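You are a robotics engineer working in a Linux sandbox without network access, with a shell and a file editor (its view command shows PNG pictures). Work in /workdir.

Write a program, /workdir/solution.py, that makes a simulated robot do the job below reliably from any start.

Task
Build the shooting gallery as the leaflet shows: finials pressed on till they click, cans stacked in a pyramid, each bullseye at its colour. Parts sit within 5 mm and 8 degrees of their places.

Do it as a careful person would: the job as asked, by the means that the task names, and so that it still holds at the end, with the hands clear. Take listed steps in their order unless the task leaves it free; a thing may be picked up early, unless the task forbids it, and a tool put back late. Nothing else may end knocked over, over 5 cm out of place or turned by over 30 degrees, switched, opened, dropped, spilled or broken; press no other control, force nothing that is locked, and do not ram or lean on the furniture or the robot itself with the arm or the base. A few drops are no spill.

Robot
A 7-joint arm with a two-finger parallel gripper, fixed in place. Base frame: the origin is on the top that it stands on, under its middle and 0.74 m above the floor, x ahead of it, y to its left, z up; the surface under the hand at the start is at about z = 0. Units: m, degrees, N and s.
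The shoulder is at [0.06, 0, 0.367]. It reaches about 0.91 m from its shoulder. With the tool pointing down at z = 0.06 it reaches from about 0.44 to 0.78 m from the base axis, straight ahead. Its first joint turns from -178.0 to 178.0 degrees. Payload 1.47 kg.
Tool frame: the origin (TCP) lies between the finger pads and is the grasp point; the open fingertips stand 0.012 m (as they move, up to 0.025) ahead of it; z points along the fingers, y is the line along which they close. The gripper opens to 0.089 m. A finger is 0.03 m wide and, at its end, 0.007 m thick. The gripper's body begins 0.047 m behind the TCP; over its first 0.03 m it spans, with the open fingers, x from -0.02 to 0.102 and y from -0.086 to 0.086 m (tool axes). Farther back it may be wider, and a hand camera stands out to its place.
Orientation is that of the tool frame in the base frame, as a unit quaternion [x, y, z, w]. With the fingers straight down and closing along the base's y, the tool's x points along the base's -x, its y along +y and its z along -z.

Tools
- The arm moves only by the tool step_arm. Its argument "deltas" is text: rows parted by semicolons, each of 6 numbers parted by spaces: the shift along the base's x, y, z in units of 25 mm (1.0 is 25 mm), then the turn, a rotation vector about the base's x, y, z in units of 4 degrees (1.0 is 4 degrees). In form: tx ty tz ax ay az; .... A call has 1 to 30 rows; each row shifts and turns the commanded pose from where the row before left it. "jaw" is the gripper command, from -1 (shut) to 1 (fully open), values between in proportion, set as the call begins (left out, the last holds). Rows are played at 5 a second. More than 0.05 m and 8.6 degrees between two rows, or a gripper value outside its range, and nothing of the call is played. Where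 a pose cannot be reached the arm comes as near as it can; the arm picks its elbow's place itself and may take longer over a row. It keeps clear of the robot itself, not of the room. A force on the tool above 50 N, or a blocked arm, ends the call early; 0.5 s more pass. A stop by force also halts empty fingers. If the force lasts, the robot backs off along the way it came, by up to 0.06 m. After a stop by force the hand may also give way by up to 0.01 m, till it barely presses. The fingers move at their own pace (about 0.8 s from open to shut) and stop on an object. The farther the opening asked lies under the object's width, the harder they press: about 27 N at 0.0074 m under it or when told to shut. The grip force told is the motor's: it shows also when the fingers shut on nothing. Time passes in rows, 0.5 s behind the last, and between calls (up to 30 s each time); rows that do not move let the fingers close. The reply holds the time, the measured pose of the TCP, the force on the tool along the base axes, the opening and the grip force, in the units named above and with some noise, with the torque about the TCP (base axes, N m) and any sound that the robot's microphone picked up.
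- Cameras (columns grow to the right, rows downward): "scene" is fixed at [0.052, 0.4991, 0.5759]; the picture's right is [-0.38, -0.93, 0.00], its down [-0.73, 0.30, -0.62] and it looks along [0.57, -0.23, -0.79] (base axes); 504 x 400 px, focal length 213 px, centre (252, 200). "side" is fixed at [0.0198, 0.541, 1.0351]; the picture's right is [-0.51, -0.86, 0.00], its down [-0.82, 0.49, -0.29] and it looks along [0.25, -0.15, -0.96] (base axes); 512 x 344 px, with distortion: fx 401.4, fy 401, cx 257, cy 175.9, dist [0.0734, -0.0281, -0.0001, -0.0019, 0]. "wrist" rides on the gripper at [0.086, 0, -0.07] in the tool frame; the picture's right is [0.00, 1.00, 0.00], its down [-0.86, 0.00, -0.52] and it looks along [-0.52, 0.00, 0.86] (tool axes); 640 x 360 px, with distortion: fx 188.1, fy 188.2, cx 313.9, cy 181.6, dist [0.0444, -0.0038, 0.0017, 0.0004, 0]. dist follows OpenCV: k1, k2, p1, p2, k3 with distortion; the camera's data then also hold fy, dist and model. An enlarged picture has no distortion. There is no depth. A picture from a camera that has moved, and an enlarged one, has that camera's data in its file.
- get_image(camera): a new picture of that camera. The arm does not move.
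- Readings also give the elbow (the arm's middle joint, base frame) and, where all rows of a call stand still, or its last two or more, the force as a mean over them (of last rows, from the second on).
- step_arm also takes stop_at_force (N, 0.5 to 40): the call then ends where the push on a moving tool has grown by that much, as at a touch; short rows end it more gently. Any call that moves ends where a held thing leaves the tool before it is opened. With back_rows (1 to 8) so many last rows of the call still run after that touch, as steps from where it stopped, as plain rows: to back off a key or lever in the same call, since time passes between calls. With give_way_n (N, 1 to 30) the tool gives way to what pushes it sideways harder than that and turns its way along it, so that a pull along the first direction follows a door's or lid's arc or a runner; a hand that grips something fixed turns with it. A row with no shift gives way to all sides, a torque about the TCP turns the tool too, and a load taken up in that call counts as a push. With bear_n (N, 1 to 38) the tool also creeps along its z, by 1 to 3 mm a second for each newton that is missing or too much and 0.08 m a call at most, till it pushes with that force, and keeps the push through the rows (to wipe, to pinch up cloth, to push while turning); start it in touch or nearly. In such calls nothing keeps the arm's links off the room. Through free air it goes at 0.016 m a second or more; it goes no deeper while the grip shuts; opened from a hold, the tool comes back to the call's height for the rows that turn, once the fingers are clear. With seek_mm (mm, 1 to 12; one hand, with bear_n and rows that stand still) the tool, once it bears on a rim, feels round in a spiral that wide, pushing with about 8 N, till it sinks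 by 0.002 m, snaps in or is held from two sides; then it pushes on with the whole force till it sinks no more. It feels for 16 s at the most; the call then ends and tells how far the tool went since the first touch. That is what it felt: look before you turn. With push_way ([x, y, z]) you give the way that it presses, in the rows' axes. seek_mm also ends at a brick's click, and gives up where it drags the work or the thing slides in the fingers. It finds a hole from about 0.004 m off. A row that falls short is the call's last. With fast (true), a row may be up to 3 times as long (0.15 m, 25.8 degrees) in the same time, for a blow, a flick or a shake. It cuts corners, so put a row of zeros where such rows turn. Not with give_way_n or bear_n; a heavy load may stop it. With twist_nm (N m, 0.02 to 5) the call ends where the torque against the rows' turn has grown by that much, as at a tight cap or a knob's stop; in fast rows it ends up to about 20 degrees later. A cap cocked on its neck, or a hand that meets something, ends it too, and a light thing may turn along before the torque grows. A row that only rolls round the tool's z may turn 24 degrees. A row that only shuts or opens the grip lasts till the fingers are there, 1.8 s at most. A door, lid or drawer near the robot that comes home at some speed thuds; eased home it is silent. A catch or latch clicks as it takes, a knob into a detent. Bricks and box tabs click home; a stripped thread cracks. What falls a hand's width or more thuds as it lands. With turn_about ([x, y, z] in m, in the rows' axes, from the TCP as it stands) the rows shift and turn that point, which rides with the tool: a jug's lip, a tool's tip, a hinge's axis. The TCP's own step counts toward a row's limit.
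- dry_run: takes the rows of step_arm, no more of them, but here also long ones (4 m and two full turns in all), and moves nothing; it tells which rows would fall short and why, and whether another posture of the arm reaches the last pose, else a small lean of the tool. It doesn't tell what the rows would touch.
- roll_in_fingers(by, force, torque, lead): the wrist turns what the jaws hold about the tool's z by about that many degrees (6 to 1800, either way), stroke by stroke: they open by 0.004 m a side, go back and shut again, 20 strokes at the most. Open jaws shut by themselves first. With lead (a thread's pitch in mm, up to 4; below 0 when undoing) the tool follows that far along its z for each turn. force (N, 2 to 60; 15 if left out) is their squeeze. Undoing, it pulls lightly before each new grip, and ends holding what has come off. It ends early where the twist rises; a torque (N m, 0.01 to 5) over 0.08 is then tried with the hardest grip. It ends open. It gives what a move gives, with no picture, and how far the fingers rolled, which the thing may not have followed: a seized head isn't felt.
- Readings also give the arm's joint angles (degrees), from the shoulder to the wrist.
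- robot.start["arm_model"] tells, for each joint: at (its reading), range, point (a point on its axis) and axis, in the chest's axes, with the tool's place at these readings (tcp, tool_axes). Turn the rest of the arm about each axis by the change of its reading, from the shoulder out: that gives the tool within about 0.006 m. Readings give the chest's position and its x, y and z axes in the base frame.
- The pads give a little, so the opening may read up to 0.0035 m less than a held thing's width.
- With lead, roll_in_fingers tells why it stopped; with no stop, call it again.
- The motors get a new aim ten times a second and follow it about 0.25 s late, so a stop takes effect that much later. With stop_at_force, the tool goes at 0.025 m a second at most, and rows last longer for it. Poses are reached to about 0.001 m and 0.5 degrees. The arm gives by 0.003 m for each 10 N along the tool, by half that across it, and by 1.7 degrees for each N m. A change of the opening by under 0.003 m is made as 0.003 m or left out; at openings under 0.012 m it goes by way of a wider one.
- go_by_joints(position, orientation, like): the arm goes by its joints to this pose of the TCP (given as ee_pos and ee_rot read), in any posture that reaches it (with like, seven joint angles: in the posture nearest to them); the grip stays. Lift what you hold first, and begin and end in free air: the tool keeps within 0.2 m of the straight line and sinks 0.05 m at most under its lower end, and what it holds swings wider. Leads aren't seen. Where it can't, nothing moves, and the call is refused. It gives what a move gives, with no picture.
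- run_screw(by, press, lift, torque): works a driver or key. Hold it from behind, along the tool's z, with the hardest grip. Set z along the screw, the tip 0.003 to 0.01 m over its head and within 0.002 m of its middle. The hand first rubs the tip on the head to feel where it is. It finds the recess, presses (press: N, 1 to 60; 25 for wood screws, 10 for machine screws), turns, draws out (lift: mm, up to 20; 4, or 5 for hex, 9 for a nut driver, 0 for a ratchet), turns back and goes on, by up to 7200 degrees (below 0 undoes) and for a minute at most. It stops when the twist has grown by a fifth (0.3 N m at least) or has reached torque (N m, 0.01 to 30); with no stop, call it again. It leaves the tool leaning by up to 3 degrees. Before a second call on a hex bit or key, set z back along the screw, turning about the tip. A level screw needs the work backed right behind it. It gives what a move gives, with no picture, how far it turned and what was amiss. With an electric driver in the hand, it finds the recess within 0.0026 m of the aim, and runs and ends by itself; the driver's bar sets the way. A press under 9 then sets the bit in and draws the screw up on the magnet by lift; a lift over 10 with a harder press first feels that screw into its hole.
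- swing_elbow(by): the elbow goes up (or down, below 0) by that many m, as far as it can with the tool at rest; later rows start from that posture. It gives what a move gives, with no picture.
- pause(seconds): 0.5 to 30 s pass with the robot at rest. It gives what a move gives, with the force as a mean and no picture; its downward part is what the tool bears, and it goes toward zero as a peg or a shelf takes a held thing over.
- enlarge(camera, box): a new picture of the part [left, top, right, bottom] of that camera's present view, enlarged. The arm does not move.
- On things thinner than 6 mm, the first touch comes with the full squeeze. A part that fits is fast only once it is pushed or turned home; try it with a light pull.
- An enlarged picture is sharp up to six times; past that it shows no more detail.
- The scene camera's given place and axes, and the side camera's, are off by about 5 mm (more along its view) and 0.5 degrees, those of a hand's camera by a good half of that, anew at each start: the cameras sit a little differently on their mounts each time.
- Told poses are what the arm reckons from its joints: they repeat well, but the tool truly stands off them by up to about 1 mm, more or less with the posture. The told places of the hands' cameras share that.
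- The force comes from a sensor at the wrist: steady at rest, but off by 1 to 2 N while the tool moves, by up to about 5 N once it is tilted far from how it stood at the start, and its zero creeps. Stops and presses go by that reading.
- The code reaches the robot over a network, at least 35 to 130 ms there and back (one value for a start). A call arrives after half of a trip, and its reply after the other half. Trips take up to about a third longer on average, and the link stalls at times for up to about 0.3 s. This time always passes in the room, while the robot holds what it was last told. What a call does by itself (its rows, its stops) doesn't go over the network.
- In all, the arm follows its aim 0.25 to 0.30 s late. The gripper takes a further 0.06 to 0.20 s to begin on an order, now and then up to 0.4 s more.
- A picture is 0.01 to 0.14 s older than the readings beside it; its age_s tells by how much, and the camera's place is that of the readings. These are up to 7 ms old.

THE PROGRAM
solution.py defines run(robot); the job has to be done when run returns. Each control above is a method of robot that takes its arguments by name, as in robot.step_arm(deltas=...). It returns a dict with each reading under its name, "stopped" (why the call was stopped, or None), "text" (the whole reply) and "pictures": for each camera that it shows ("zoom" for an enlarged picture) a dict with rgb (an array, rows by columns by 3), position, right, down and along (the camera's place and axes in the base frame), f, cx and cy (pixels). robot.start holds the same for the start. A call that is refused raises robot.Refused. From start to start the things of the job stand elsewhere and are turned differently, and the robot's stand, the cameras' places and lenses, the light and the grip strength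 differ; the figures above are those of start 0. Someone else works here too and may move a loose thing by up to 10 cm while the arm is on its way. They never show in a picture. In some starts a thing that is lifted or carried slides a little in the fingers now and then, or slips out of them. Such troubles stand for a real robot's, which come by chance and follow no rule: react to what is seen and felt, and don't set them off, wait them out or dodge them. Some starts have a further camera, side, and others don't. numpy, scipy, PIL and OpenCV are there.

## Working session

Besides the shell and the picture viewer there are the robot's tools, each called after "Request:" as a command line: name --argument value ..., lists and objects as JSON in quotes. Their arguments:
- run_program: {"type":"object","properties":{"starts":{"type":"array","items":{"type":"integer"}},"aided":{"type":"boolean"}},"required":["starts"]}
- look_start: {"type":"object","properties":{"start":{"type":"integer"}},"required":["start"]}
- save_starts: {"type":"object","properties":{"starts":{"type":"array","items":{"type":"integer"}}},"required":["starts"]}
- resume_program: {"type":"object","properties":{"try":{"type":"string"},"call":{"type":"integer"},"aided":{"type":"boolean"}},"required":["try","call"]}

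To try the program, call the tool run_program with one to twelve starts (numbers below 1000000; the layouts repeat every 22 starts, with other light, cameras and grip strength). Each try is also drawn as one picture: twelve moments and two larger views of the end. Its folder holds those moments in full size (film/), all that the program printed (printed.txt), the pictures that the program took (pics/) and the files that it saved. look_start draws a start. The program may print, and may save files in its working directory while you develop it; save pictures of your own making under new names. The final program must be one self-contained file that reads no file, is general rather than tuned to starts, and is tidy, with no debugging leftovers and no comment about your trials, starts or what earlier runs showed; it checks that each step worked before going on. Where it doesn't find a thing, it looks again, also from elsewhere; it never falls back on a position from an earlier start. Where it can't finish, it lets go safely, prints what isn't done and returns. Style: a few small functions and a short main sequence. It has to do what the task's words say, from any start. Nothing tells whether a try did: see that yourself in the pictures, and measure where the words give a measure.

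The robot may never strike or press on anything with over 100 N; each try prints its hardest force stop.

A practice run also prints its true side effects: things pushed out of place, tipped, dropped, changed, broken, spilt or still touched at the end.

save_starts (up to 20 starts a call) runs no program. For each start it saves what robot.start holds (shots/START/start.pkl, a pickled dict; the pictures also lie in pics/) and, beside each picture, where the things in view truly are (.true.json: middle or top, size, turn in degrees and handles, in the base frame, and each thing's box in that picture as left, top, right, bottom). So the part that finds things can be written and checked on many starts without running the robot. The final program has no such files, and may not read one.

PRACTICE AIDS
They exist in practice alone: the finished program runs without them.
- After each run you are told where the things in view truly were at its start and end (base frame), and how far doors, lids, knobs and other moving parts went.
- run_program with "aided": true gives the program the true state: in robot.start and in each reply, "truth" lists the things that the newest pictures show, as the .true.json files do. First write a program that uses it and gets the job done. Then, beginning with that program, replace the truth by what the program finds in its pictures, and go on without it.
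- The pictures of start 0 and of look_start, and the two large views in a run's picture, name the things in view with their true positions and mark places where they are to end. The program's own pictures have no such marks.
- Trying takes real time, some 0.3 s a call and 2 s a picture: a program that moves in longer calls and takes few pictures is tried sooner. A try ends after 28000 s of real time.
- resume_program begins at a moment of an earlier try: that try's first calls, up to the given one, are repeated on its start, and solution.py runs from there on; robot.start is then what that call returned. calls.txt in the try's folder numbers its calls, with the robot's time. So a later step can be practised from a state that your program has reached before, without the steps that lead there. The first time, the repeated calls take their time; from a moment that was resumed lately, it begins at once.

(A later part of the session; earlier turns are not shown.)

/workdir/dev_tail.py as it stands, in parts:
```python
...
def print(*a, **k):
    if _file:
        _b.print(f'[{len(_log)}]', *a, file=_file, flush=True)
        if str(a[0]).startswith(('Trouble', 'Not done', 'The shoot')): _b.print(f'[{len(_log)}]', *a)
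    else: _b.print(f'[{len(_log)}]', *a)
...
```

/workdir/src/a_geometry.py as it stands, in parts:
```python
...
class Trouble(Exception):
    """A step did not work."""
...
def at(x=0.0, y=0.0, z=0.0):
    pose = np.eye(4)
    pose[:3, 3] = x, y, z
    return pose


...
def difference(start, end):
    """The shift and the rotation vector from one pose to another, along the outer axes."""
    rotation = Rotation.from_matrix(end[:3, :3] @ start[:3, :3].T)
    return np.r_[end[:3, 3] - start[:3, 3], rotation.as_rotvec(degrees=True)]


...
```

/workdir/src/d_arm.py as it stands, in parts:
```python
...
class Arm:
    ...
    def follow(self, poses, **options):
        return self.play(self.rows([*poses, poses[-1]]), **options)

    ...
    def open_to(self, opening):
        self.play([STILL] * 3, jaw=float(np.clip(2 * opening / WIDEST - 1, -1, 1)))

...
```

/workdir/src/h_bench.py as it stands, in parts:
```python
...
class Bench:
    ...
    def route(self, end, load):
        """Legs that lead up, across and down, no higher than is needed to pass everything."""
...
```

```bash
cd /workdir; cat src/h_bench.py src/i_plan.py
```

```text
# ---------------------------------------------------------------- what is where

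HEADINGS = (90, -90, 45, 135, 0, 180, -45, -135)
ON_MAT = [(-270, -30), (-270, 150), (-90, 150), (-90, -30), (90, -30), (90, 150), (270, 150), (270, -30)]
OFF_MAT = [(330, 290), (-330, 290), (-450, 200), (-450, -30), (-420, -250), (-170, -250), (50, -250), (350, -250)]


class Bench:
    """The arm, the room and the parts, as far as they are known."""

    def __init__(self, arm, board_view):
        self.arm, self.gains, self.parts, self.holders = arm, white_balance(board_view), [], []
        self.failed_picks = []
        self.fixed = ROOM + [solid.put(inv(arm.kit)) for solid in STAND]
        self.seats = leaflet(1 if arm.shoulder[0] > 0 else -1, dot_colours(board_view, self.gains))

    def solids(self, without=None):
        return self.fixed + self.holders + [solid for part in self.parts if part is not without for solid in part.solids]

    def next_seat(self):
        return next((seat for seat in self.seats if not seat.part), None)

    def loose(self, kind, colour):
        seated = [seat.part for seat in self.seats]
        return [part for part in self.parts if (part.kind, part.colour) == (kind, colour) and part not in seated]

    def route(self, end, load):
        """Legs that lead up, across and down, no higher than is needed to pass everything."""
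        arm, routes = self.arm, []
        start, solids = arm.hand, self.solids(load[0] if load else None)
        points, radii = hand_cloud(round(arm.opening))
        if load:
            cloud = load[0].kind.cloud(load[1])
            points, radii = np.r_[points, cloud], np.r_[radii, np.zeros(len(cloud))]

        def gap(poses):
            return min(min(clearance(apply(pose, points), solids, radii), arm.forearm_gap(pose, solids)) for pose in poses)

        for aside, rise in product(((0, 0), (0, 55), (-20, 0), (20, 0), (0, 20), (0, -20)), range(0, 260, 15)):
            height, out = max(start[2, 3], end[2, 3]) + rise, at(*aside) @ start
            tops = [at(z=height - pose[2, 3]) @ pose for pose in (out, end)]
            if max(map(tilt, tops)) > 25 and norm(difference(start, end)) > 40:
                tops[1:1] = map(levelled, tops)
            stops = [start, out, *map(arm.within_reach, tops), end]
            legs = [arm.between(a, b, 15) for a, b in zip(stops, stops[1:])]
            legs[2:-1] = [[arm.within_reach(pose) for leg in legs[2:-1] for pose in leg]]
            across = gap(legs[2])
            worst = min(across, gap(legs[0] + legs[1] + legs[3])) if across > -3 else across
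            routes.append((min(across / 10, worst, 1) - (norm(aside) + rise) / 5000, worst, legs))
            if across >= 10 and worst >= 1:
                break
        _, worst, legs = max(routes, key=lambda route: route[0])
        print('travel', '%d/%d' % aside if any(aside) else 0, rise, round(_, 2), round(worst, 1), end[:3, 3])  # dev
        if worst < -3:
            raise NoRoom("there is no free way for the hand")
        return [[*leg[::-2][::-1], leg[-1]] for leg in legs]

    def go(self, end, load):
        out, up, across, down = self.route(end, load)
        poses = out + up
        for stage in np.array_split(across, len(across) // 14 + 1):
            must(self.arm.follow([*poses, *stage]))
            self.arm.raise_elbow()
            poses = []
        must(self.arm.follow(down))

    def travel(self, end, opening=None, load=None):
        """Brings the hand to a pose, either with this opening or with a load: a part and its pose in the hand.

        A wrist that has flipped over is first turned back, high up in free air.
        """
        arm = self.arm
        if opening and opening < arm.opening - 2:
            arm.open_to(opening)
        if abs(arm.reading["joint angles"][4]) > 100:
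            self.go(at(*arm.shoulder[:2], 330) @ turn(z=arm.outward(np.eye(4))) @ at(380), load)
            print('unflip', np.round(arm.reading["joint angles"]))  # dev
            arm.take_posture([heading(arm.kit[:3, 3] - SHOULDER), -20, 0, 130, 0, 70, 0])
        self.go(end, load)
        if opening and opening > arm.opening + 2:
            arm.open_to(opening)

    def look(self, points, without=None):
        """One close picture of the points, or two if they stretch far."""
        arm = self.arm
        whole = View(arm.lens, arm.hand @ arm.mount)
        points = points[whole.sees(points)]
        if len(points) < 2:
            return []
        rows = whole.project(points)[:, 1]
        groups = [rows <= rows.mean(), rows > rows.mean()] if np.ptp(rows) > 170 else [rows > 0]
        views = [arm.look(points[group]) for group in groups]
        for view in views:
            view.blockers += self.solids(without)[5:]
        return views

    def look_down(self, x, y, points):
        """A close and a wide picture from above a place, or none if the hand cannot get there."""
        try:
            self.travel(viewpoint(self.arm, x, y, 330, HEADINGS, -20), WIDEST)
        except NoRoom:
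            return []
        return [self.arm.look(points), self.arm.look()]

    def inspect(self, survey, kind, colour, poses):
        """Looks at a doubtful place from three sides, and also tries the part propped up on something."""
        cloud, views = np.concatenate([kind.cloud(pose) for pose in poses]), []
        (x, y, _), frame = cloud.mean(0), corners(*zip(cloud.min(0) - 12, cloud.max(0) + 12))
        for right, back in ((-75, -45), (75, -45), (0, 80)):
            views += self.look_down(x + right, min(y + back, 190), frame)[:1]
        for view in views:
            view.blockers += self.solids()[5:]
        fits = survey.rank(kind, colour, poses, views)
        if fits[0][0] < 0.75:
            fits += survey.rank(kind, colour, [at(z=6) @ pose for _, pose in fits[:8]], views, True)
        fits.sort(key=lambda result: -result[0])
        print('inspect', kind.name, colour, round(x), round(y), ' '.join('%d:%.2f' % (kind.rests.index(kind.rest(p)), q) for q, p in fits[:5])); _shot(views, kind.rest(fits[0][1]).shapes, fits[0][1])  # dev
        return fits

    def room_for(self, kind, pose):
        """Whether such a part could have this pose, given what is known to be there."""
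        others = [solid for solid in self.solids()[4:] if solid not in self.holders] + [box(span(205), (205, 400), span(50))]
        return np.mean(np.min([solid.distance(kind.cloud(pose)) for solid in others], axis=0) < 1) < 0.25

    def accept(self, kind, colour, fits, least):
        """Adds the part to the known ones if its best fit is good enough."""
        merit, pose = fits[0]
        if merit < least or not self.room_for(kind, pose):
            return False
        rivals = [pose]
        for worth, other in fits:
            if worth > 0.65 * merit and all(norm(difference(other, same)) > 25 for r in rivals for same in kind.alike(r)):
                rivals.append(other)
        self.parts.append(Part(kind, colour, pose, rivals[1:5]))
        print('find', kind.name, colour, '%.2f' % merit, 'rest', kind.rests.index(kind.rest(pose)), difference(np.eye(4), kind.stance(pose)).round(), ' '.join('%d:%.2f' % (kind.rests.index(kind.rest(p)), q) for q, p in fits[1:4]), 'rivals', len(rivals) - 1)  # dev
        return True

    def find(self, survey, kind, colour, earlier, inspections):
        """Looks for as many parts of this sort as are still needed. Returns whether all were found."""
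        seats, doubtful = [seat for seat in self.seats if (seat.kind, seat.colour, seat.part) == (kind, colour, None)], []
        survey.block([LEAFLET, TUB] + [solid for solid in self.solids()[len(ROOM):] if solid.bounds[1][2] > 70])
        guesses = chain(survey.guesses(kind, colour, lambda pose: self.room_for(kind, pose), len(seats) + 7),
                        ((0.3, [thing.pose]) for thing in [*earlier, self.next_seat()]
                         if (thing.kind, thing.colour) == (kind, colour) and self.room_for(kind, thing.pose)))
        for score, poses in guesses:
            fits = survey.rank(kind, colour, poses, survey.views)
            print('      ', ' '.join('%d:%.2f' % (kind.rests.index(kind.rest(p)), q) for q, p in fits[:8])) if VERBOSE else 0  # dev
            if not self.accept(kind, colour, fits, 0.58 if tilt(fits[0][1]) < 1 else 0.8):
                doubtful.append((score + fits[0][0], [pose for _, pose in fits[:3]] + poses))
            if len(self.loose(kind, colour)) == len(seats):
                return True
        for _, poses in sorted(doubtful, key=lambda place: -place[0])[:inspections]:
            if len(self.loose(kind, colour)) < len(seats) and self.room_for(kind, poses[0]):
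                self.accept(kind, colour, self.inspect(survey, kind, colour, poses), 0.5)
        return len(self.loose(kind, colour)) == len(seats)

    def take_stock(self):
        """Forgets where the loose parts were and finds them anew, the large ones first.

        If one is missing, the rest of the table is searched, too, and doubtful places are inspected.
        """
        earlier, views, seated = self.parts, [], [seat.part for seat in self.seats if seat.part]
        sorts = sorted({(seat.kind, seat.colour) for seat in self.seats if not seat.part},
                       key=lambda sort: (-norm(sort[0].solids[0].half), sort[1]))
        farther = [place for place in OFF_MAT if norm(place - self.arm.shoulder[:2]) > 270]
        for places, inspections in ((ON_MAT, 0), (farther, 5)):
            views += [view for x, y in places for view in self.look_down(x, y, corners(span(190, x), span(115, y), [0]))]
            _pk.dump(([(v.picture, v.camera, v.hand) for v in views], self.arm.kit, self.arm.mount), open('survey.pkl', 'wb')); _pk.dump(([(v.picture, v.camera, v.hand) for v in views], self.arm.kit, self.arm.mount, [(self.seats.index(s), s.part.pose) for s in self.seats if s.part]), open('s%04d.pkl' % len(_log), 'wb')) if inspections else 0  # dev
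            survey, self.parts = Survey(views, self.gains), list(seated)
            if all([self.find(survey, kind, colour, earlier, inspections) for kind, colour in sorts]):
                break
        self.holders = self.holders or [solid.put(part.pose) for part in self.parts for solid in part.kind.holder]


# ---------------------------------------------------------------- choosing a grip

HOVER, SLACK, LONGEST_DROP = 35, 12, 10


@dataclass(eq=False)
class Plan:
    """The hand's pose at the pick, its pose on the part from then on, where the part is to go, and how far it drops."""
    cost: float
    part: Part
    pick: np.ndarray
    grip: np.ndarray
    seat: Seat
    drop: float

    @property
    def width(self):
        return self.part.kind.width(self.grip)


def release_opening(width):
    return max(width + 4, 13)


def way_out(hand):
    """The direction in which the hand leaves a part: upward, or along the fingers if these lie level."""
    return hand[:3, 2] if tilt(hand) > 70 else np.array([0, 0, 1])


def reach_cost(arm, hand):
    """How awkward a pose of the hand is for the arm."""
    spare, swing = min(arm.spare(at(z=rise) @ hand) for rise in (0, 60)), abs(arm.swing(hand))
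    if spare < 0 or swing > 158:
        return np.inf
    straight = np.clip((20 - arm.bend(hand)) / 15, 0, 2) if tilt(hand) > 20 else 0
    return 2 * np.exp(-spare / 12) + (swing / 135) ** 6 + swing / 900 + (tilt(hand) / 65) ** 4 + straight


def room_cost(arm, hand, width, opening, solids, limit):
    """How tight it is for the hand to come down to a pose, and whether its camera's sight is blocked."""
    clouds = hand_cloud(round(width)), hand_cloud(round(opening))
    if min(clearance(apply(hand, points), ROOM[:4], radii) for points, radii in clouds) < 0.8:
        return np.inf
    way = way_out(hand)
    line = np.linspace(apply(hand, MOUNT[:3, 3]) + HOVER * way, hand[:3, 3] + 20 * way, 25)
    (points, radii), gap, blind = clouds[1], arm.forearm_gap(hand, solids), 2.5 * (clearance(line, solids) < 6)
    for rise in (0, 12, 25, 45, 70, 110):
        if gap >= 1 and blind + 6 * np.exp(-gap / 2) < limit:
            gap = min(gap, clearance(apply(hand, points) + rise * way, solids, radii))
    return blind + 6 * np.exp(-gap / 2) if gap >= 1 else np.inf


def best_hand(bench, part, hands, width, opening, limit):
    """The cost and the number of the best of these hand poses, if it costs less than the limit."""
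    solids, best = bench.solids(part)[4:], (limit, None)
    for cost, number in sorted((reach_cost(bench.arm, hand), n) for n, hand in enumerate(hands)):
        if cost < best[0]:
            cost += room_cost(bench.arm, hands[number], width, opening, solids, best[0] - cost)
            best = (cost, number) if cost < best[0] else best
    return best


def grip_options(kind, pose):
    """Yields the costs of the grips on a part, each as it is made and as it is once the part lies square in the jaws.

    Askew jaws stay higher, to keep off the ground, but on a wide, flat part they go deeper, to catch both its edges.
    """
    rest = kind.rest(pose)
    options = [(cost + abs(roll) / 2.5, tips, roll) for (tips, cost), roll in product(rest.grips, rest.rolls)]
    for cost, tips, roll in sorted(options, key=lambda option: option[0]):
        width = kind.width(inv(rest.pose) @ tips)
        hand = tips @ at(z=-finger_rise(width))
        lever = -width / 2 if width > 30 else (width + SLACK) / 2
        askew = moved(hand, [0, 0, abs(np.radians(roll)) * lever, roll, 0, 0])
        yield cost, inv(rest.pose) @ askew, inv(rest.pose) @ hand


def releases(kind, grip, seats, longest_drop):
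    """The seats with the hand poses at which the part can be let go there, raised if the fingers need it."""
    hands = seats[0].pose @ np.array(kind.turns) @ grip
    found, floor = [], ground(seats[0].pose[:3, 3])
    for number in np.flatnonzero((np.abs(hands[:, 2, 1]) < 0.02) & (hands[:, 2, 2] > 0.42)):
        fingers = apply(hands[number], hand_cloud(round(kind.width(grip)))[0])
        drop = max(0, floor + 1.5 - fingers[:, 2].min()) if longest_drop else 0
        found += [(seat, drop, seat.pose @ kind.turns[number] @ grip) for seat in seats if drop <= longest_drop]
    return found


def choose_grip(bench, part, pose, seats, longest_drop=0):
    """The best plan that takes the part from this pose to one of the seats, or None."""
    kind, plan, limit, starts = part.kind, None, 14, part.kind.alike(pose)
    for cost, askew, grip in grip_options(kind, pose):
        ends = releases(kind, grip, seats, longest_drop) if seats and cost < limit else []
        if not ends:
            continue
        width, cost = kind.width(grip), cost + min(drop for _, drop, _ in ends) / 5
        picks = [start @ askew for start in starts]
        picks = [pick for pick in picks if all(np.abs(difference(pick, other)).max() > 4 for other in bench.failed_picks)]
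        first, pick = best_hand(bench, part, picks, width, width + SLACK, limit - cost)
        if pick is None:
            continue
        hands = [at(z=drop) @ hand for _, drop, hand in ends]
        second, end = best_hand(bench, part, hands, width, release_opening(width), limit - cost - first)
        if end is not None:
            (seat, drop, hand), limit = ends[end], cost + first + second
            plan = Plan(limit, part, picks[pick], inv(seat.pose) @ hand, seat, drop)
    return plan


def stopovers(bench, part, rest):
    """Free places, on the mat or in front of it, at which the part could rest this way for a moment."""
    spots = corners(range(-300, 301, 20), [-175, *range(-90, 141, 20)], [0])
    spots[:, 2], solids, chosen = ground(spots), bench.solids(part)[2:], []
    room = np.min([solid.distance(spots + [0, 0, 8]) for solid in solids], axis=0)
    costs = [norm(spot - part.pose[:3, 3]) / 500 - min(gap, 45) / 20 + abs(norm((spot - bench.arm.shoulder)[:2]) - 480) / 300
             for spot, gap in zip(spots, room)]
    for spot in spots[np.argsort(costs)]:
        if all(norm(spot - other) > 70 for other in chosen):
            chosen.append(spot)
    poses = [at(*spot) @ turn(z=yaw) @ rest.pose for spot in chosen[:6] for yaw in range(0, 360, 45)[:len(rest.yaws)]]
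    return [Seat(part.kind, part.colour, pose) for pose, cloud in zip(poses, map(part.kind.cloud, poses))
            if clearance(cloud, solids) > 8 and np.ptp(ground(cloud)) == 0]


def next_move(bench, part, pose, seat):
    """A plan that takes the part to its seat, or else tips it nearer to upright at a stopover.

    A slat that lies flat is laid across the posts, where its faces can be reached.
    """
    plan, rests = choose_grip(bench, part, pose, [seat]), part.kind.rests
    if part.kind is SLAT:
        return plan or choose_grip(bench, part, pose, [Seat(SLAT, part.colour, ACROSS_POSTS)])
    for rest in rests[:rests.index(part.kind.rest(pose))]:
        plan = plan or choose_grip(bench, part, pose, stopovers(bench, part, rest), LONGEST_DROP)
    return plan


def fetch_plan(bench, part):
    """A plan that brings a part to a stopover, as upright as can be."""
    rests = part.kind.rests
    for rest in rests[:rests.index(part.kind.rest(part.pose)) + 1]:
        plan = choose_grip(bench, part, part.pose, stopovers(bench, part, rest), LONGEST_DROP)
        if plan and plan.cost < 9:
            return plan
    raise NoRoom("there is no way to grip it")


def make_plan(bench, seat):
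    """A plan for the handiest part that suits the seat. If need be, it is first moved to where it is handier."""
    parts = sorted(bench.loose(seat.kind, seat.colour), key=lambda part: norm(part.pose[:3, 3] - seat.pose[:3, 3]))
    if not parts:
        raise Trouble("none was found")
    for part in parts:
        plan = next_move(bench, part, part.pose, seat)
        if plan:
            return plan
    for part in parts:
        spots = stopovers(bench, part, part.kind.rest(part.pose))
        while plan := choose_grip(bench, part, part.pose, spots):
            onward = next_move(bench, part, plan.seat.pose, seat)
            if onward and onward.cost < 7:
                return plan
            spots.remove(plan.seat)
    raise NoRoom("there is no way to grip it")
```

```bash
cd /workdir; cat src/j_steps.py src/z_main.py; cat dev_tail.py build.py lg.sh; ls x
```

```text
# ---------------------------------------------------------------- the steps

SLIDES = [(0.3, 0.3, 2, 0.2, 0.2, 0.2), (1, 0.3, 7, 0.3, 3, 0.3), (5, 0.5, 8, 1, 9, 1)]
FRONT = at(0, -220, 300) @ turn(z=-90) @ turn(y=25) @ at(*-MOUNT[:3, 3])


def sight(bench, part, spread, others=()):
    """Looks closely at a part and corrects its pose. The other poses are tried if the known ones fit poorly."""
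    kind, views = part.kind, bench.look(part.kind.cloud(part.pose), part)

    def fitted(pose):
        rest = kind.rest(pose)
        twist = min(rest.yaws.step / 3, 12) if len(rest.yaws) > 1 else 0
        return fit(views, rest.shapes, pose, [*spread, twist], kind.stance(pose))

    fits = [fitted(pose) for pose in (part.pose, *part.rivals)]
    if max(quality for _, quality in fits) < 0.8:
        fits += map(fitted, others)
    best = np.argmax([quality + 0.03 * (number == 0) for number, (_, quality) in enumerate(fits)])
    pose, quality = fits.pop(best)
    print('sight', kind.name, difference(part.pose, pose), round(quality, 2), np.array(sorted(q for _, q in fits)[::-1][:4]), kind.rests.index(kind.rest(pose))); _shot(views, kind.rest(pose).shapes, pose)  # dev
    if quality < 0.45 and shown(views, kind.rest(pose).shapes, pose):
        raise Trouble("it is not where it should be")
    part.pose, part.rivals = pose, [other for other, worth in fits if worth > 0.8 * quality][:4]


def above(hand, part):
    """The hand pose drawn back until the fingers are clear of the part."""
    way = way_out(hand)
    return at(*way * max(HOVER, ((part.kind.cloud(part.pose) - hand[:3, 3]) @ way).max() + 12)) @ hand


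def approach(bench, planner):
    """Brings the open hand over the part that the planner chooses. Returns a plan that fits what is seen from there."""
    for _ in range(12):
        plan = planner()
        part, before = plan.part, plan.part.pose
        print('plan', part.kind.name, part.colour, 'rest', part.kind.rests.index(part.kind.rest(before)), 'cost', round(plan.cost, 1), 'grip', difference(np.eye(4), plan.grip).round(1), 'pick', plan.pick[:3, 3].round(), 'yaw', round(heading(plan.pick[:, 0])), 'tilt', round(tilt(plan.pick)), 'roll', round(np.degrees(plan.pick[2, 1])), round(bench.arm.spare(plan.pick)), 'seat' if plan.seat in bench.seats else plan.seat.pose[:3, 3])  # dev
        bench.travel(above(plan.pick, part), plan.width + SLACK)
        sight(bench, part, [4, 4, 0.5, 0, 0], part.kind.ways(before) if part.kind in (FINIAL, CAN) else ())
        plan.pick = part.pose @ inv(before) @ plan.pick
        if norm(part.kind.cloud(part.pose) - part.kind.cloud(before), axis=1).max() < 4:
            if bench.arm.reaches(plan.pick):
                return plan
            bench.failed_picks.append(plan.pick)
    raise Trouble("the arm cannot reach it")


def pick(bench, plan):
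    """Grips the part and lifts it off, or out of its guides. Returns its pose in the hand."""
    arm, offset = bench.arm, plan.part.pose[:3, 3] - plan.seat.pose[:3, 3]
    must(arm.move(at(*-5 * way_out(plan.pick)) @ above(plan.pick, plan.part)))
    if not arm.move(plan.pick, 5, stop_at_force=6):
        arm.settle(plan.pick, [0, 0, 0])
    x, y, z = (inv(arm.hand) @ plan.pick)[:3, 3]
    if norm([x, y, z]) > 3:
        raise Trouble("the fingers did not get round it")
    arm.open_to(0)
    print('closed', round(arm.opening, 1), np.array([x, y, z]), arm.reading['wrist_force'], arm.reading['torque'], arm.reading['finger_force'])  # dev
    if not arm.holds(plan.width):
        raise Trouble("the jaws did not close on it")
    guided = plan.seat.depth - offset[2] if norm(offset[:2]) < 10 else 0
    must(arm.move(at(z=18 + max(guided, 0)) @ plan.pick, 5))
    print('lifted', round(arm.opening, 1), arm.reading['wrist_force'], arm.reading['torque'])  # dev
    if not arm.holds(plan.width):
        raise Trouble("it slipped out of the fingers")
    return at(x, 0, z) @ inv(plan.grip)


def aim(bench, part, held, seat):
    """Measures the part in the hand, where it may have slid, and its seat. Returns both poses."""
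    kind, shapes = part.kind, part.kind.rest(seat.pose).shapes
    views = bench.look(np.concatenate([kind.cloud(bench.arm.hand @ held), *(shape.points for shape in seat.shapes)]), part)
    hand = views[0].hand if views else bench.arm.hand
    pivot = at(*apply(hand, [0, 0, 8])) @ turn(z=heading(hand[:, 1]) - 90)
    fits = [fit(views, shapes, hand @ held, spread, pivot) for spread in SLIDES]
    pose, quality = fits[np.argmax([quality - 0.06 * number for number, (_, quality) in enumerate(fits)])]
    print('in hand', difference(hand @ held, pose), [round(float(q), 2) for _, q in fits]); _shot(views, shapes, pose)  # dev
    if quality < 0.4 and shown(views, shapes, pose) and seat in bench.seats:
        raise Trouble("it cannot be made out in the hand")
    for view in views:
        view.blockers += [solid.put(pose) for solid in kind.solids]
    shift, quality = fit(views, seat.shapes, np.eye(4), [1.2, 1.2, 0.3, 0, 0, 0])
    seat.shapes and (print('site', shift[:3, 3], round(quality, 2)), _shot(views, seat.shapes, shift, True))  # dev
    return inv(hand) @ pose, (shift if quality > 0.5 else np.eye(4)) @ seat.pose


def lower(arm, held, goal, seat, play):
    """Lines the part up over its goal and lets it down till it bears. Returns whether it got there, within the play."""
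    hand, height = goal @ inv(held), seat.depth + (6 if seat.depth else play + 2.5)
    must(arm.move(at(z=height) @ hand, 10, stop_at_force=10))
    arm.settle(at(z=height) @ hand, held[:3, 3])
    print('lined up', difference(at(z=height) @ goal, arm.hand @ held))  # dev
    stop = arm.move(at(z=-play - seat.push * 0.35) @ hand, 3 if seat.depth < 30 else 5, stop_at_force=seat.push)
    print('lowered', difference(goal, arm.hand @ held), arm.reading['wrist_force'], arm.reading['torque'], round(arm.opening, 1), bool(stop))  # dev
    if seat.kind in (POST, BULLSEYE) and seat.depth and play < arm.hand[2, 3] - hand[2, 3] < seat.depth + 3:
        arm.play([STILL] * 5, bear_n=seat.push, seek_mm=3, push_way=[0, 0, -1])
        print('sought', difference(goal, arm.hand @ held), arm.reading['wrist_force'], arm.reading['torque'], round(arm.opening, 1), arm.reading['text'][:400])  # dev
    return arm.hand[2, 3] - hand[2, 3] < play


def place(bench, plan, held):
    """Carries the part over its seat, lowers it until it is home, and lets go."""
    arm, part, seat = bench.arm, plan.part, plan.seat
    bench.travel(at(z=plan.drop + seat.depth + 30) @ seat.pose @ inv(held), load=(part, held))
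    for x, y in ((0, 0), (0, 0), (1.2, 0), (-1.2, 0), (0, 1.2), (0, -1.2)):
        held, goal = aim(bench, part, held, seat)
        home = lower(arm, held, at(x, y, plan.drop) @ goal, seat, max(3.5, seat.depth / 10) if seat in bench.seats else 8)
        if not arm.holds(plan.width):
            raise Trouble("it slipped out of the fingers")
        if home:
            arm.open_to(release_opening(plan.width))
            part.pose, part.rivals = goal, []
            return must(arm.move(above(arm.hand, part), 10))
        must(arm.move(at(z=seat.depth + 30) @ goal @ inv(held), 10))
    raise Trouble("it does not go in")


def press_on(bench, part):
    """Presses on a finial with the shut fingertips, harder and harder, until it clicks."""
    arm, hands = bench.arm, [at(*part.pose[:3, 3]) @ at(z=20) @ turned for turned in part.kind.turns]
    _, best = best_hand(bench, part, hands, 0, 0, np.inf)
    if best is None:
        raise Trouble("it cannot be reached from above")
    bench.travel(at(z=15) @ hands[best], 1)
    arm.heard = ""
    for force in (16, 24, 32, 40):
        if "snap" not in arm.heard:
            arm.move(at(z=-2 - 0.45 * force) @ hands[best], 3, stop_at_force=force)
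            print('pressed', force, difference(hands[best], arm.hand), arm.reading['wrist_force'], round(arm.opening, 1), arm.heard)  # dev
    must(arm.move(at(z=HOVER) @ hands[best], 10))
    if "snap" not in arm.heard:
        raise Trouble("it does not click")


def put_back(bench, plan, held):
    """Sets a part that is still in the jaws down where it came from."""
    if bench.arm.holds(plan.width):
        bench.travel(at(z=HOVER) @ plan.pick, load=(plan.part, held))
        bench.arm.move(plan.pick, 5, stop_at_force=5)


def let_go(arm):
    """Lowers whatever is in the jaws until it bears, opens them and lifts the hand."""
    if arm.reading["finger_force"] > 8:
        if arm.opening > 3 and arm.reading["wrist_force"][2] < 2:
            arm.move(at(z=-max(arm.hand[2, 3] - 6, 0)) @ arm.hand, 5, stop_at_force=3)
        arm.open_to(release_opening(arm.opening) + 4)
    arm.move(at(*way_out(arm.hand) * np.clip(200 - arm.hand[2, 3], 0, 50)) @ arm.hand, 10, stop_at_force=15)


def sits_right(bench, part, seat, tolerance):
    """Looks at a part from the front and tells whether it is in its seat."""
    sight(bench, part, [0.6, 0.6, 3, 1, 1] if seat.depth else [4, 4, 0.4, 0, 0])
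    error = difference(seat.pose, part.pose)
    print('RESULT', part.kind.name, part.colour, error)  # dev
    return norm(error[:3]) < tolerance and norm(error[3:]) < 1.5 * tolerance


def carry(bench, planner):
    """Takes a part to the place that the planner chooses. Returns the plan."""
    plan = approach(bench, planner)
    bench.failed_picks.append(plan.pick)
    part, held = plan.part, pick(bench, plan)
    try:
        place(bench, plan, held)
    except Trouble:
        put_back(bench, plan, held)
        raise
    bench.failed_picks.pop()
    return plan


def fetch_strays(bench):
    """Brings in finials from the edge of the arm's reach as soon as possible, before the gallery is in the way."""
    for part in bench.loose(FINIAL, "white"):
        if bench.arm.spare(at(*part.pose[:3, 3])) < -60:
            with suppress(NoRoom):
                carry(bench, lambda: fetch_plan(bench, part))


def build(bench, seat):
    """Fills a seat and checks the result. A part that sits amiss is taken up again."""
    for _ in range(7):
        plan = carry(bench, lambda: make_plan(bench, seat))
        if plan.seat is not seat:
            continue
        if seat.kind is FINIAL:
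            press_on(bench, plan.part)
        bench.travel(bench.arm.within_reach(FRONT, 25), WIDEST)
        if sits_right(bench, plan.part, seat, 3.5) or seat.kind is FINIAL:
            seat.part = plan.part
            return
    raise Trouble("it does not come to sit right")


def audit(bench):
    """Frees the seats of cans and bullseyes that are no longer in place."""
    seats = [seat for seat in bench.seats if seat.part and seat.kind in (CAN, BULLSEYE)]
    if seats:
        bench.travel(bench.arm.within_reach(FRONT, 25), WIDEST)
    for seat in seats:
        part, seat.part = seat.part, None
        with suppress(Trouble):
            seat.part = part if sits_right(bench, part, seat, 4.8) else None


# ---------------------------------------------------------------- the job

def work(bench):
    """One round: finds the loose parts and fills the free seats in order, until something goes wrong."""
    try:
        bench.take_stock()
        while bench.next_seat():
            fetch_strays(bench)
            build(bench, bench.next_seat())
    except Trouble as trouble:
        seat = bench.next_seat()
        print(f"Trouble with the {seat.colour} {seat.kind.name}: {trouble}")
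        let_go(bench.arm)
    with suppress(Trouble):
        audit(bench)


def run(robot):
    arm = Arm(robot)
    try:
        board_view = find_board(arm)
        calibrate(arm)
    except Trouble as trouble:
        print(f"Nothing was built: {trouble}")
        return
    bench, rounds = Bench(arm, board_view), Counter()
    while bench.next_seat() and rounds[bench.next_seat()] < 8:
        rounds[bench.next_seat()] += 1
        work(bench)
    missing = [f"{seat.colour} {seat.kind.name}" for seat in bench.seats if not seat.part]
    print("Not done: " + ", ".join(missing) if missing else "The shooting gallery is built.")


# ---------------------------------------------------------------- dev wrapper
import pickle as _pk, builtins as _b, traceback as _tb, time as _time
np.set_printoptions(precision=2, suppress=True, linewidth=170)
_run = run
_log = []
_file = None
def print(*a, **k):
    if _file:
        _b.print(f'[{len(_log)}]', *a, file=_file, flush=True)
        if str(a[0]).startswith(('Trouble', 'Not done', 'The shoot')): _b.print(f'[{len(_log)}]', *a)
    else: _b.print(f'[{len(_log)}]', *a)
_shots = {}
def _shot(views, shapes, pose, again=False):
    for i, v in enumerate(views):
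        name = 'o%04d.jpg' % (len(_log) - len(views) + 1 + i)
        im = _shots[name] if again else v.picture['rgb'].copy()
        for m in gather([v], shapes, pose, 0.8):
            s, ok = nearest_edges(m)
            for u, a, o in zip(m.pixels, s, ok): cv2.circle(im, tuple(np.rint(u).astype(int).tolist()), 1, (0, 255, 0) if o and abs(a) < 2.5 * np.hypot(.12 * m.scale, .5) else (255, 0, 255), -1)
        _shots[name] = im; cv2.imwrite(name, im[..., ::-1])
def _strip(r):
    r = dict(r)
    if r.get('pictures'): r['pictures'] = {c: {k: v for k, v in p.items() if k != 'rgb'} for c, p in r['pictures'].items()}
    return r
class _Rec:
    def __init__(s, robot): s.r, s.start, s.Refused = robot, robot.start, robot.Refused
    def __getattr__(s, name):
        def call(**k):
            try: r = getattr(s.r, name)(**k)
            except s.Refused as e:
                _log.append((name, k, {'refused': str(e)})); print('REFUSED', name, e); raise
            _log.append((name, k, _strip(r)))
            odd = {a: b for a, b in r.items() if a not in ('text', 'pictures', 'truth', 'elbow', 'chest position', 'chest axes', 'ee_rot', 'ee_pos', 't', 'wrist_force', 'mean force', 'torque', 'opening', 'finger_force', 'joint angles', 'every row is in reach', "joints allow a turn about the tool's z of") and b is not None}
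            odd = {a: str(b)[:70] for a, b in odd.items() if not (a.startswith('stopped in') or 'it has an f' in a or a == 'taken' or 'as much as was asked' in str(b))}
            if odd: print('  !', name, odd)
            return r
        return call
def run(robot):
    global _file
    _file = open('log.txt', 'w'); t = _time.time()
    try: _run(_Rec(robot))
    except Exception: print(_tb.format_exc()); _b.print(_tb.format_exc()[-600:])
    finally:
        _pk.dump((robot.start, _log), open('calls.pkl', 'wb'))
        _b.print('calls', len(_log), 'pictures', sum(bool(r.get('pictures')) for _, _, r in _log), 'real s', round(_time.time() - t))
import sys,glob
def source(main='src/z_main.py',dev=True):
    s=''.join(open(f).read() for f in sorted(glob.glob('src/[a-y]_*.py')))+open(main).read()
    if dev: return s+open('dev_tail.py').read()
    return ''.join(l for l in s.splitlines(True) if not l.rstrip().endswith('# dev'))
if __name__=='__main__':
    a=sys.argv[1:]
    s=source(dev=False) if a==['final'] else source(*a)
    compile(s,'solution.py','exec'); open('solution.py','w').write(s); print(len(s.splitlines()),'lines')
#!/bin/bash
# lg.sh run lo hi [width]
awk -v lo=$2 -v hi=$3 '{n=substr($1,2,length($1)-2)+0; if(n>=lo&&n<=hi) print}' runs/$1/log.txt | grep -v -E 'elbow|travel 0 [0-9]+ (1.0|0.9)|find (can|bullseye|post|beam) [a-z]+ [01]\.[0-9]+ rest 0' | sed 's/np.float64//g; s/  */ /g' | cut -c1-${4:-170}
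drop.py
empty.py
flip.py
survey.py
```

```bash
cd /workdir; cat x/drop.py; echo ------; cat x/flip.py; echo -----; cat t18.py; echo; time python3 t7.py -q 0 5 2>&1 | tail -20
```

```text
def run(robot):
    arm = Arm(robot)
    gains = white_balance(find_board(arm))
    calibrate(arm)
    bench = Bench(arm, gains)
    bench.take_stock()
    import shutil; shutil.copy('survey.pkl', 'survey0.pkl')
    rnd = np.random.default_rng(int(abs(arm.mount[0, 3]) * 1e4))
    S = bench.seats
    order = [S[8], S[9], S[6], S[14 + rnd.integers(2)], S[16 + rnd.integers(2)], S[rnd.integers(2)], S[2 + 2 * rnd.integers(2)]]
    for seat in order:
        try:
            part = min(bench.loose(seat.kind, seat.colour), key=lambda part: norm(part.pose[:3, 3] - seat.pose[:3, 3]))
            plan = approach(bench, part, seat)
            held = pick(bench, part, plan)
            share = rnd.uniform(0.05, 0.6)
            hand = arm.hand.copy()
            hand[:2, 3] += share * (seat.pose[:2, 3] - hand[:2, 3])
            hand[2, 3] = (seat.entry + 30 + plan.grip[2, 3]) + (20 if seat.kind in (CAN, BULLSEYE) else 0)
            bench.travel(arm.within_reach(hand), (part, held))
            arm.open_to(60)
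            print('dropped', part.kind.name, part.colour, (arm.hand @ held)[:3, 3])
            bench.parts.remove(part)
            arm.move(at(z=30) @ arm.hand)
        except (Trouble, ValueError) as t:
            print('trouble', t)
            arm.open_to(40); arm.move(at(z=60) @ arm.hand)
    arm.open_to(WIDEST)
    bench.survey()
------
def run(robot):
    arm = Arm(robot)
    find_board(arm)
    def go(like):
        try:
            arm.reading = robot.go_by_joints(position=list(arm.reading["ee_pos"]), orientation=list(arm.reading["ee_rot"]), like=list(map(float, like)))
            print('Trouble', np.round(like), np.round(arm.reading["joint angles"]), arm.reading["t"], arm.reading["text"][:130])
        except robot.Refused as e: print('Trouble refused', np.round(like), e)
    for dist, z in ((480, 330), (330, 330)):
        way = turn(z=arm.outward(np.eye(4)))
        arm.move(at(*arm.shoulder[:2], z) @ way @ at(dist))
        q = np.array(arm.reading["joint angles"]); print('Trouble at', q.round(), arm.reading["t"])
        go([q[0], q[1] + 20, 0, q[3] - 30, 165, -q[5], -160])
        q = np.array(arm.reading["joint angles"])
        go([q[0], q[1], 0, q[3], 0, 45, 0])
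-----
from t7 import *
import t7
def sim2(b,seat):
    for _ in range(4):
        t=time.time()
        try: pl=make_plan(b,seat)
        except Trouble as e: print('TROUBLE',e,'%.1fs'%(time.time()-t)); return
        rt=go(b,above(pl.pick,pl.part),pl.width+SLACK); b.arm.hand=at(z=18)@pl.pick
        rt+=go(b,at(z=pl.drop+pl.seat.depth+30)@pl.seat.pose@pl.grip,pl.width,(pl.part,inv(pl.grip)))
        show(b,pl,seat,t,rt); pl.part.pose=pl.seat.pose; b.arm.hand=above(pl.seat.pose@pl.grip,pl.part); b.arm.opening=release_opening(pl.width)
        if pl.seat is seat: return
if __name__=='__main__':
  for s,n,six in [(15,3,[-308,27,5,13,14,89]),(0,3,[-308,27,5,13,14,89]),(5,4,[0,-175,-11,0,0,10]),(2,2,[-30,-50,18,0,0,5]),(8,4,[0,125,0,0,0,3])]:
    b=fake(s,[(-249,113,0),(271,155,0)],rest=0); prebuild(b,n); print('start',s)
    b.loose(SLAT,b.seats[n].colour)[0].pose=motion(six)@FLAT; sim2(b,b.seats[n])

start 0 [ 395. -227.  356.]
slat teal r 0 c7.2 | pick [-335.   -9.   10.] yaw 88 tilt 13 st 2 gap 18.5 | place seat yaw 180 tilt 10 gap 6.6 1.4s 
finial white r 1 c7.6 | pick [226. 196.   4.] yaw 97 tilt 40 st 138 gap 4.0 | place [ -73. -168.   -0.] yaw -135 tilt 40 gap 30 44.8s 
finial white TROUBLE there is no way to grip it [array([-338.,  248.,   -1.])] 2.9s
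start 5 [-263.04 -244.7   356.  ]
slat teal r 0 c1.0 | pick [-336.   46.    7.] yaw 90 tilt 5 st 63 gap 6.7 | place seat yaw 0 tilt 5 gap 6.6 0.5s  route(0/55,15,0.99,3.0)
real	1m40.988s
user	1m39.859s
sys	0m0.143s
```

```bash
cd /workdir; python3 - <<'E'
s=open('src/z_main.py').read()
s+='''

_place, _count = place, Counter()
def place(bench, plan, held):
    arm, seat = bench.arm, plan.seat
    rnd = np.random.default_rng(int(abs(arm.mount[0, 3]) * 1e4))
    which = [2 + int(rnd.integers(3))]
    if seat in bench.seats and bench.seats.index(seat) in which and not _count[seat]:
        _count[seat] += 1
        legs = bench.route(at(z=plan.drop + seat.depth + 30) @ seat.pose @ inv(held), (plan.part, held))
        poses = legs[0] + legs[1] + legs[2]
        n = int(len(poses) * rnd.uniform(0.3, 0.9))
        arm.follow(poses[:n]); arm.open_to(30)
        print('Trouble: test drop', plan.part.kind.name, difference(np.eye(4), arm.hand @ held).round())
        raise Trouble('test')
    return _place(bench, plan, held)
_leaflet = leaflet
def leaflet(side, dots):
    return _leaflet(side, dots)[:6]
'''
open('x/dropslat.py','w').write(s)
E
python3 build.py x/dropslat.py
```

```text
1712 lines
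```

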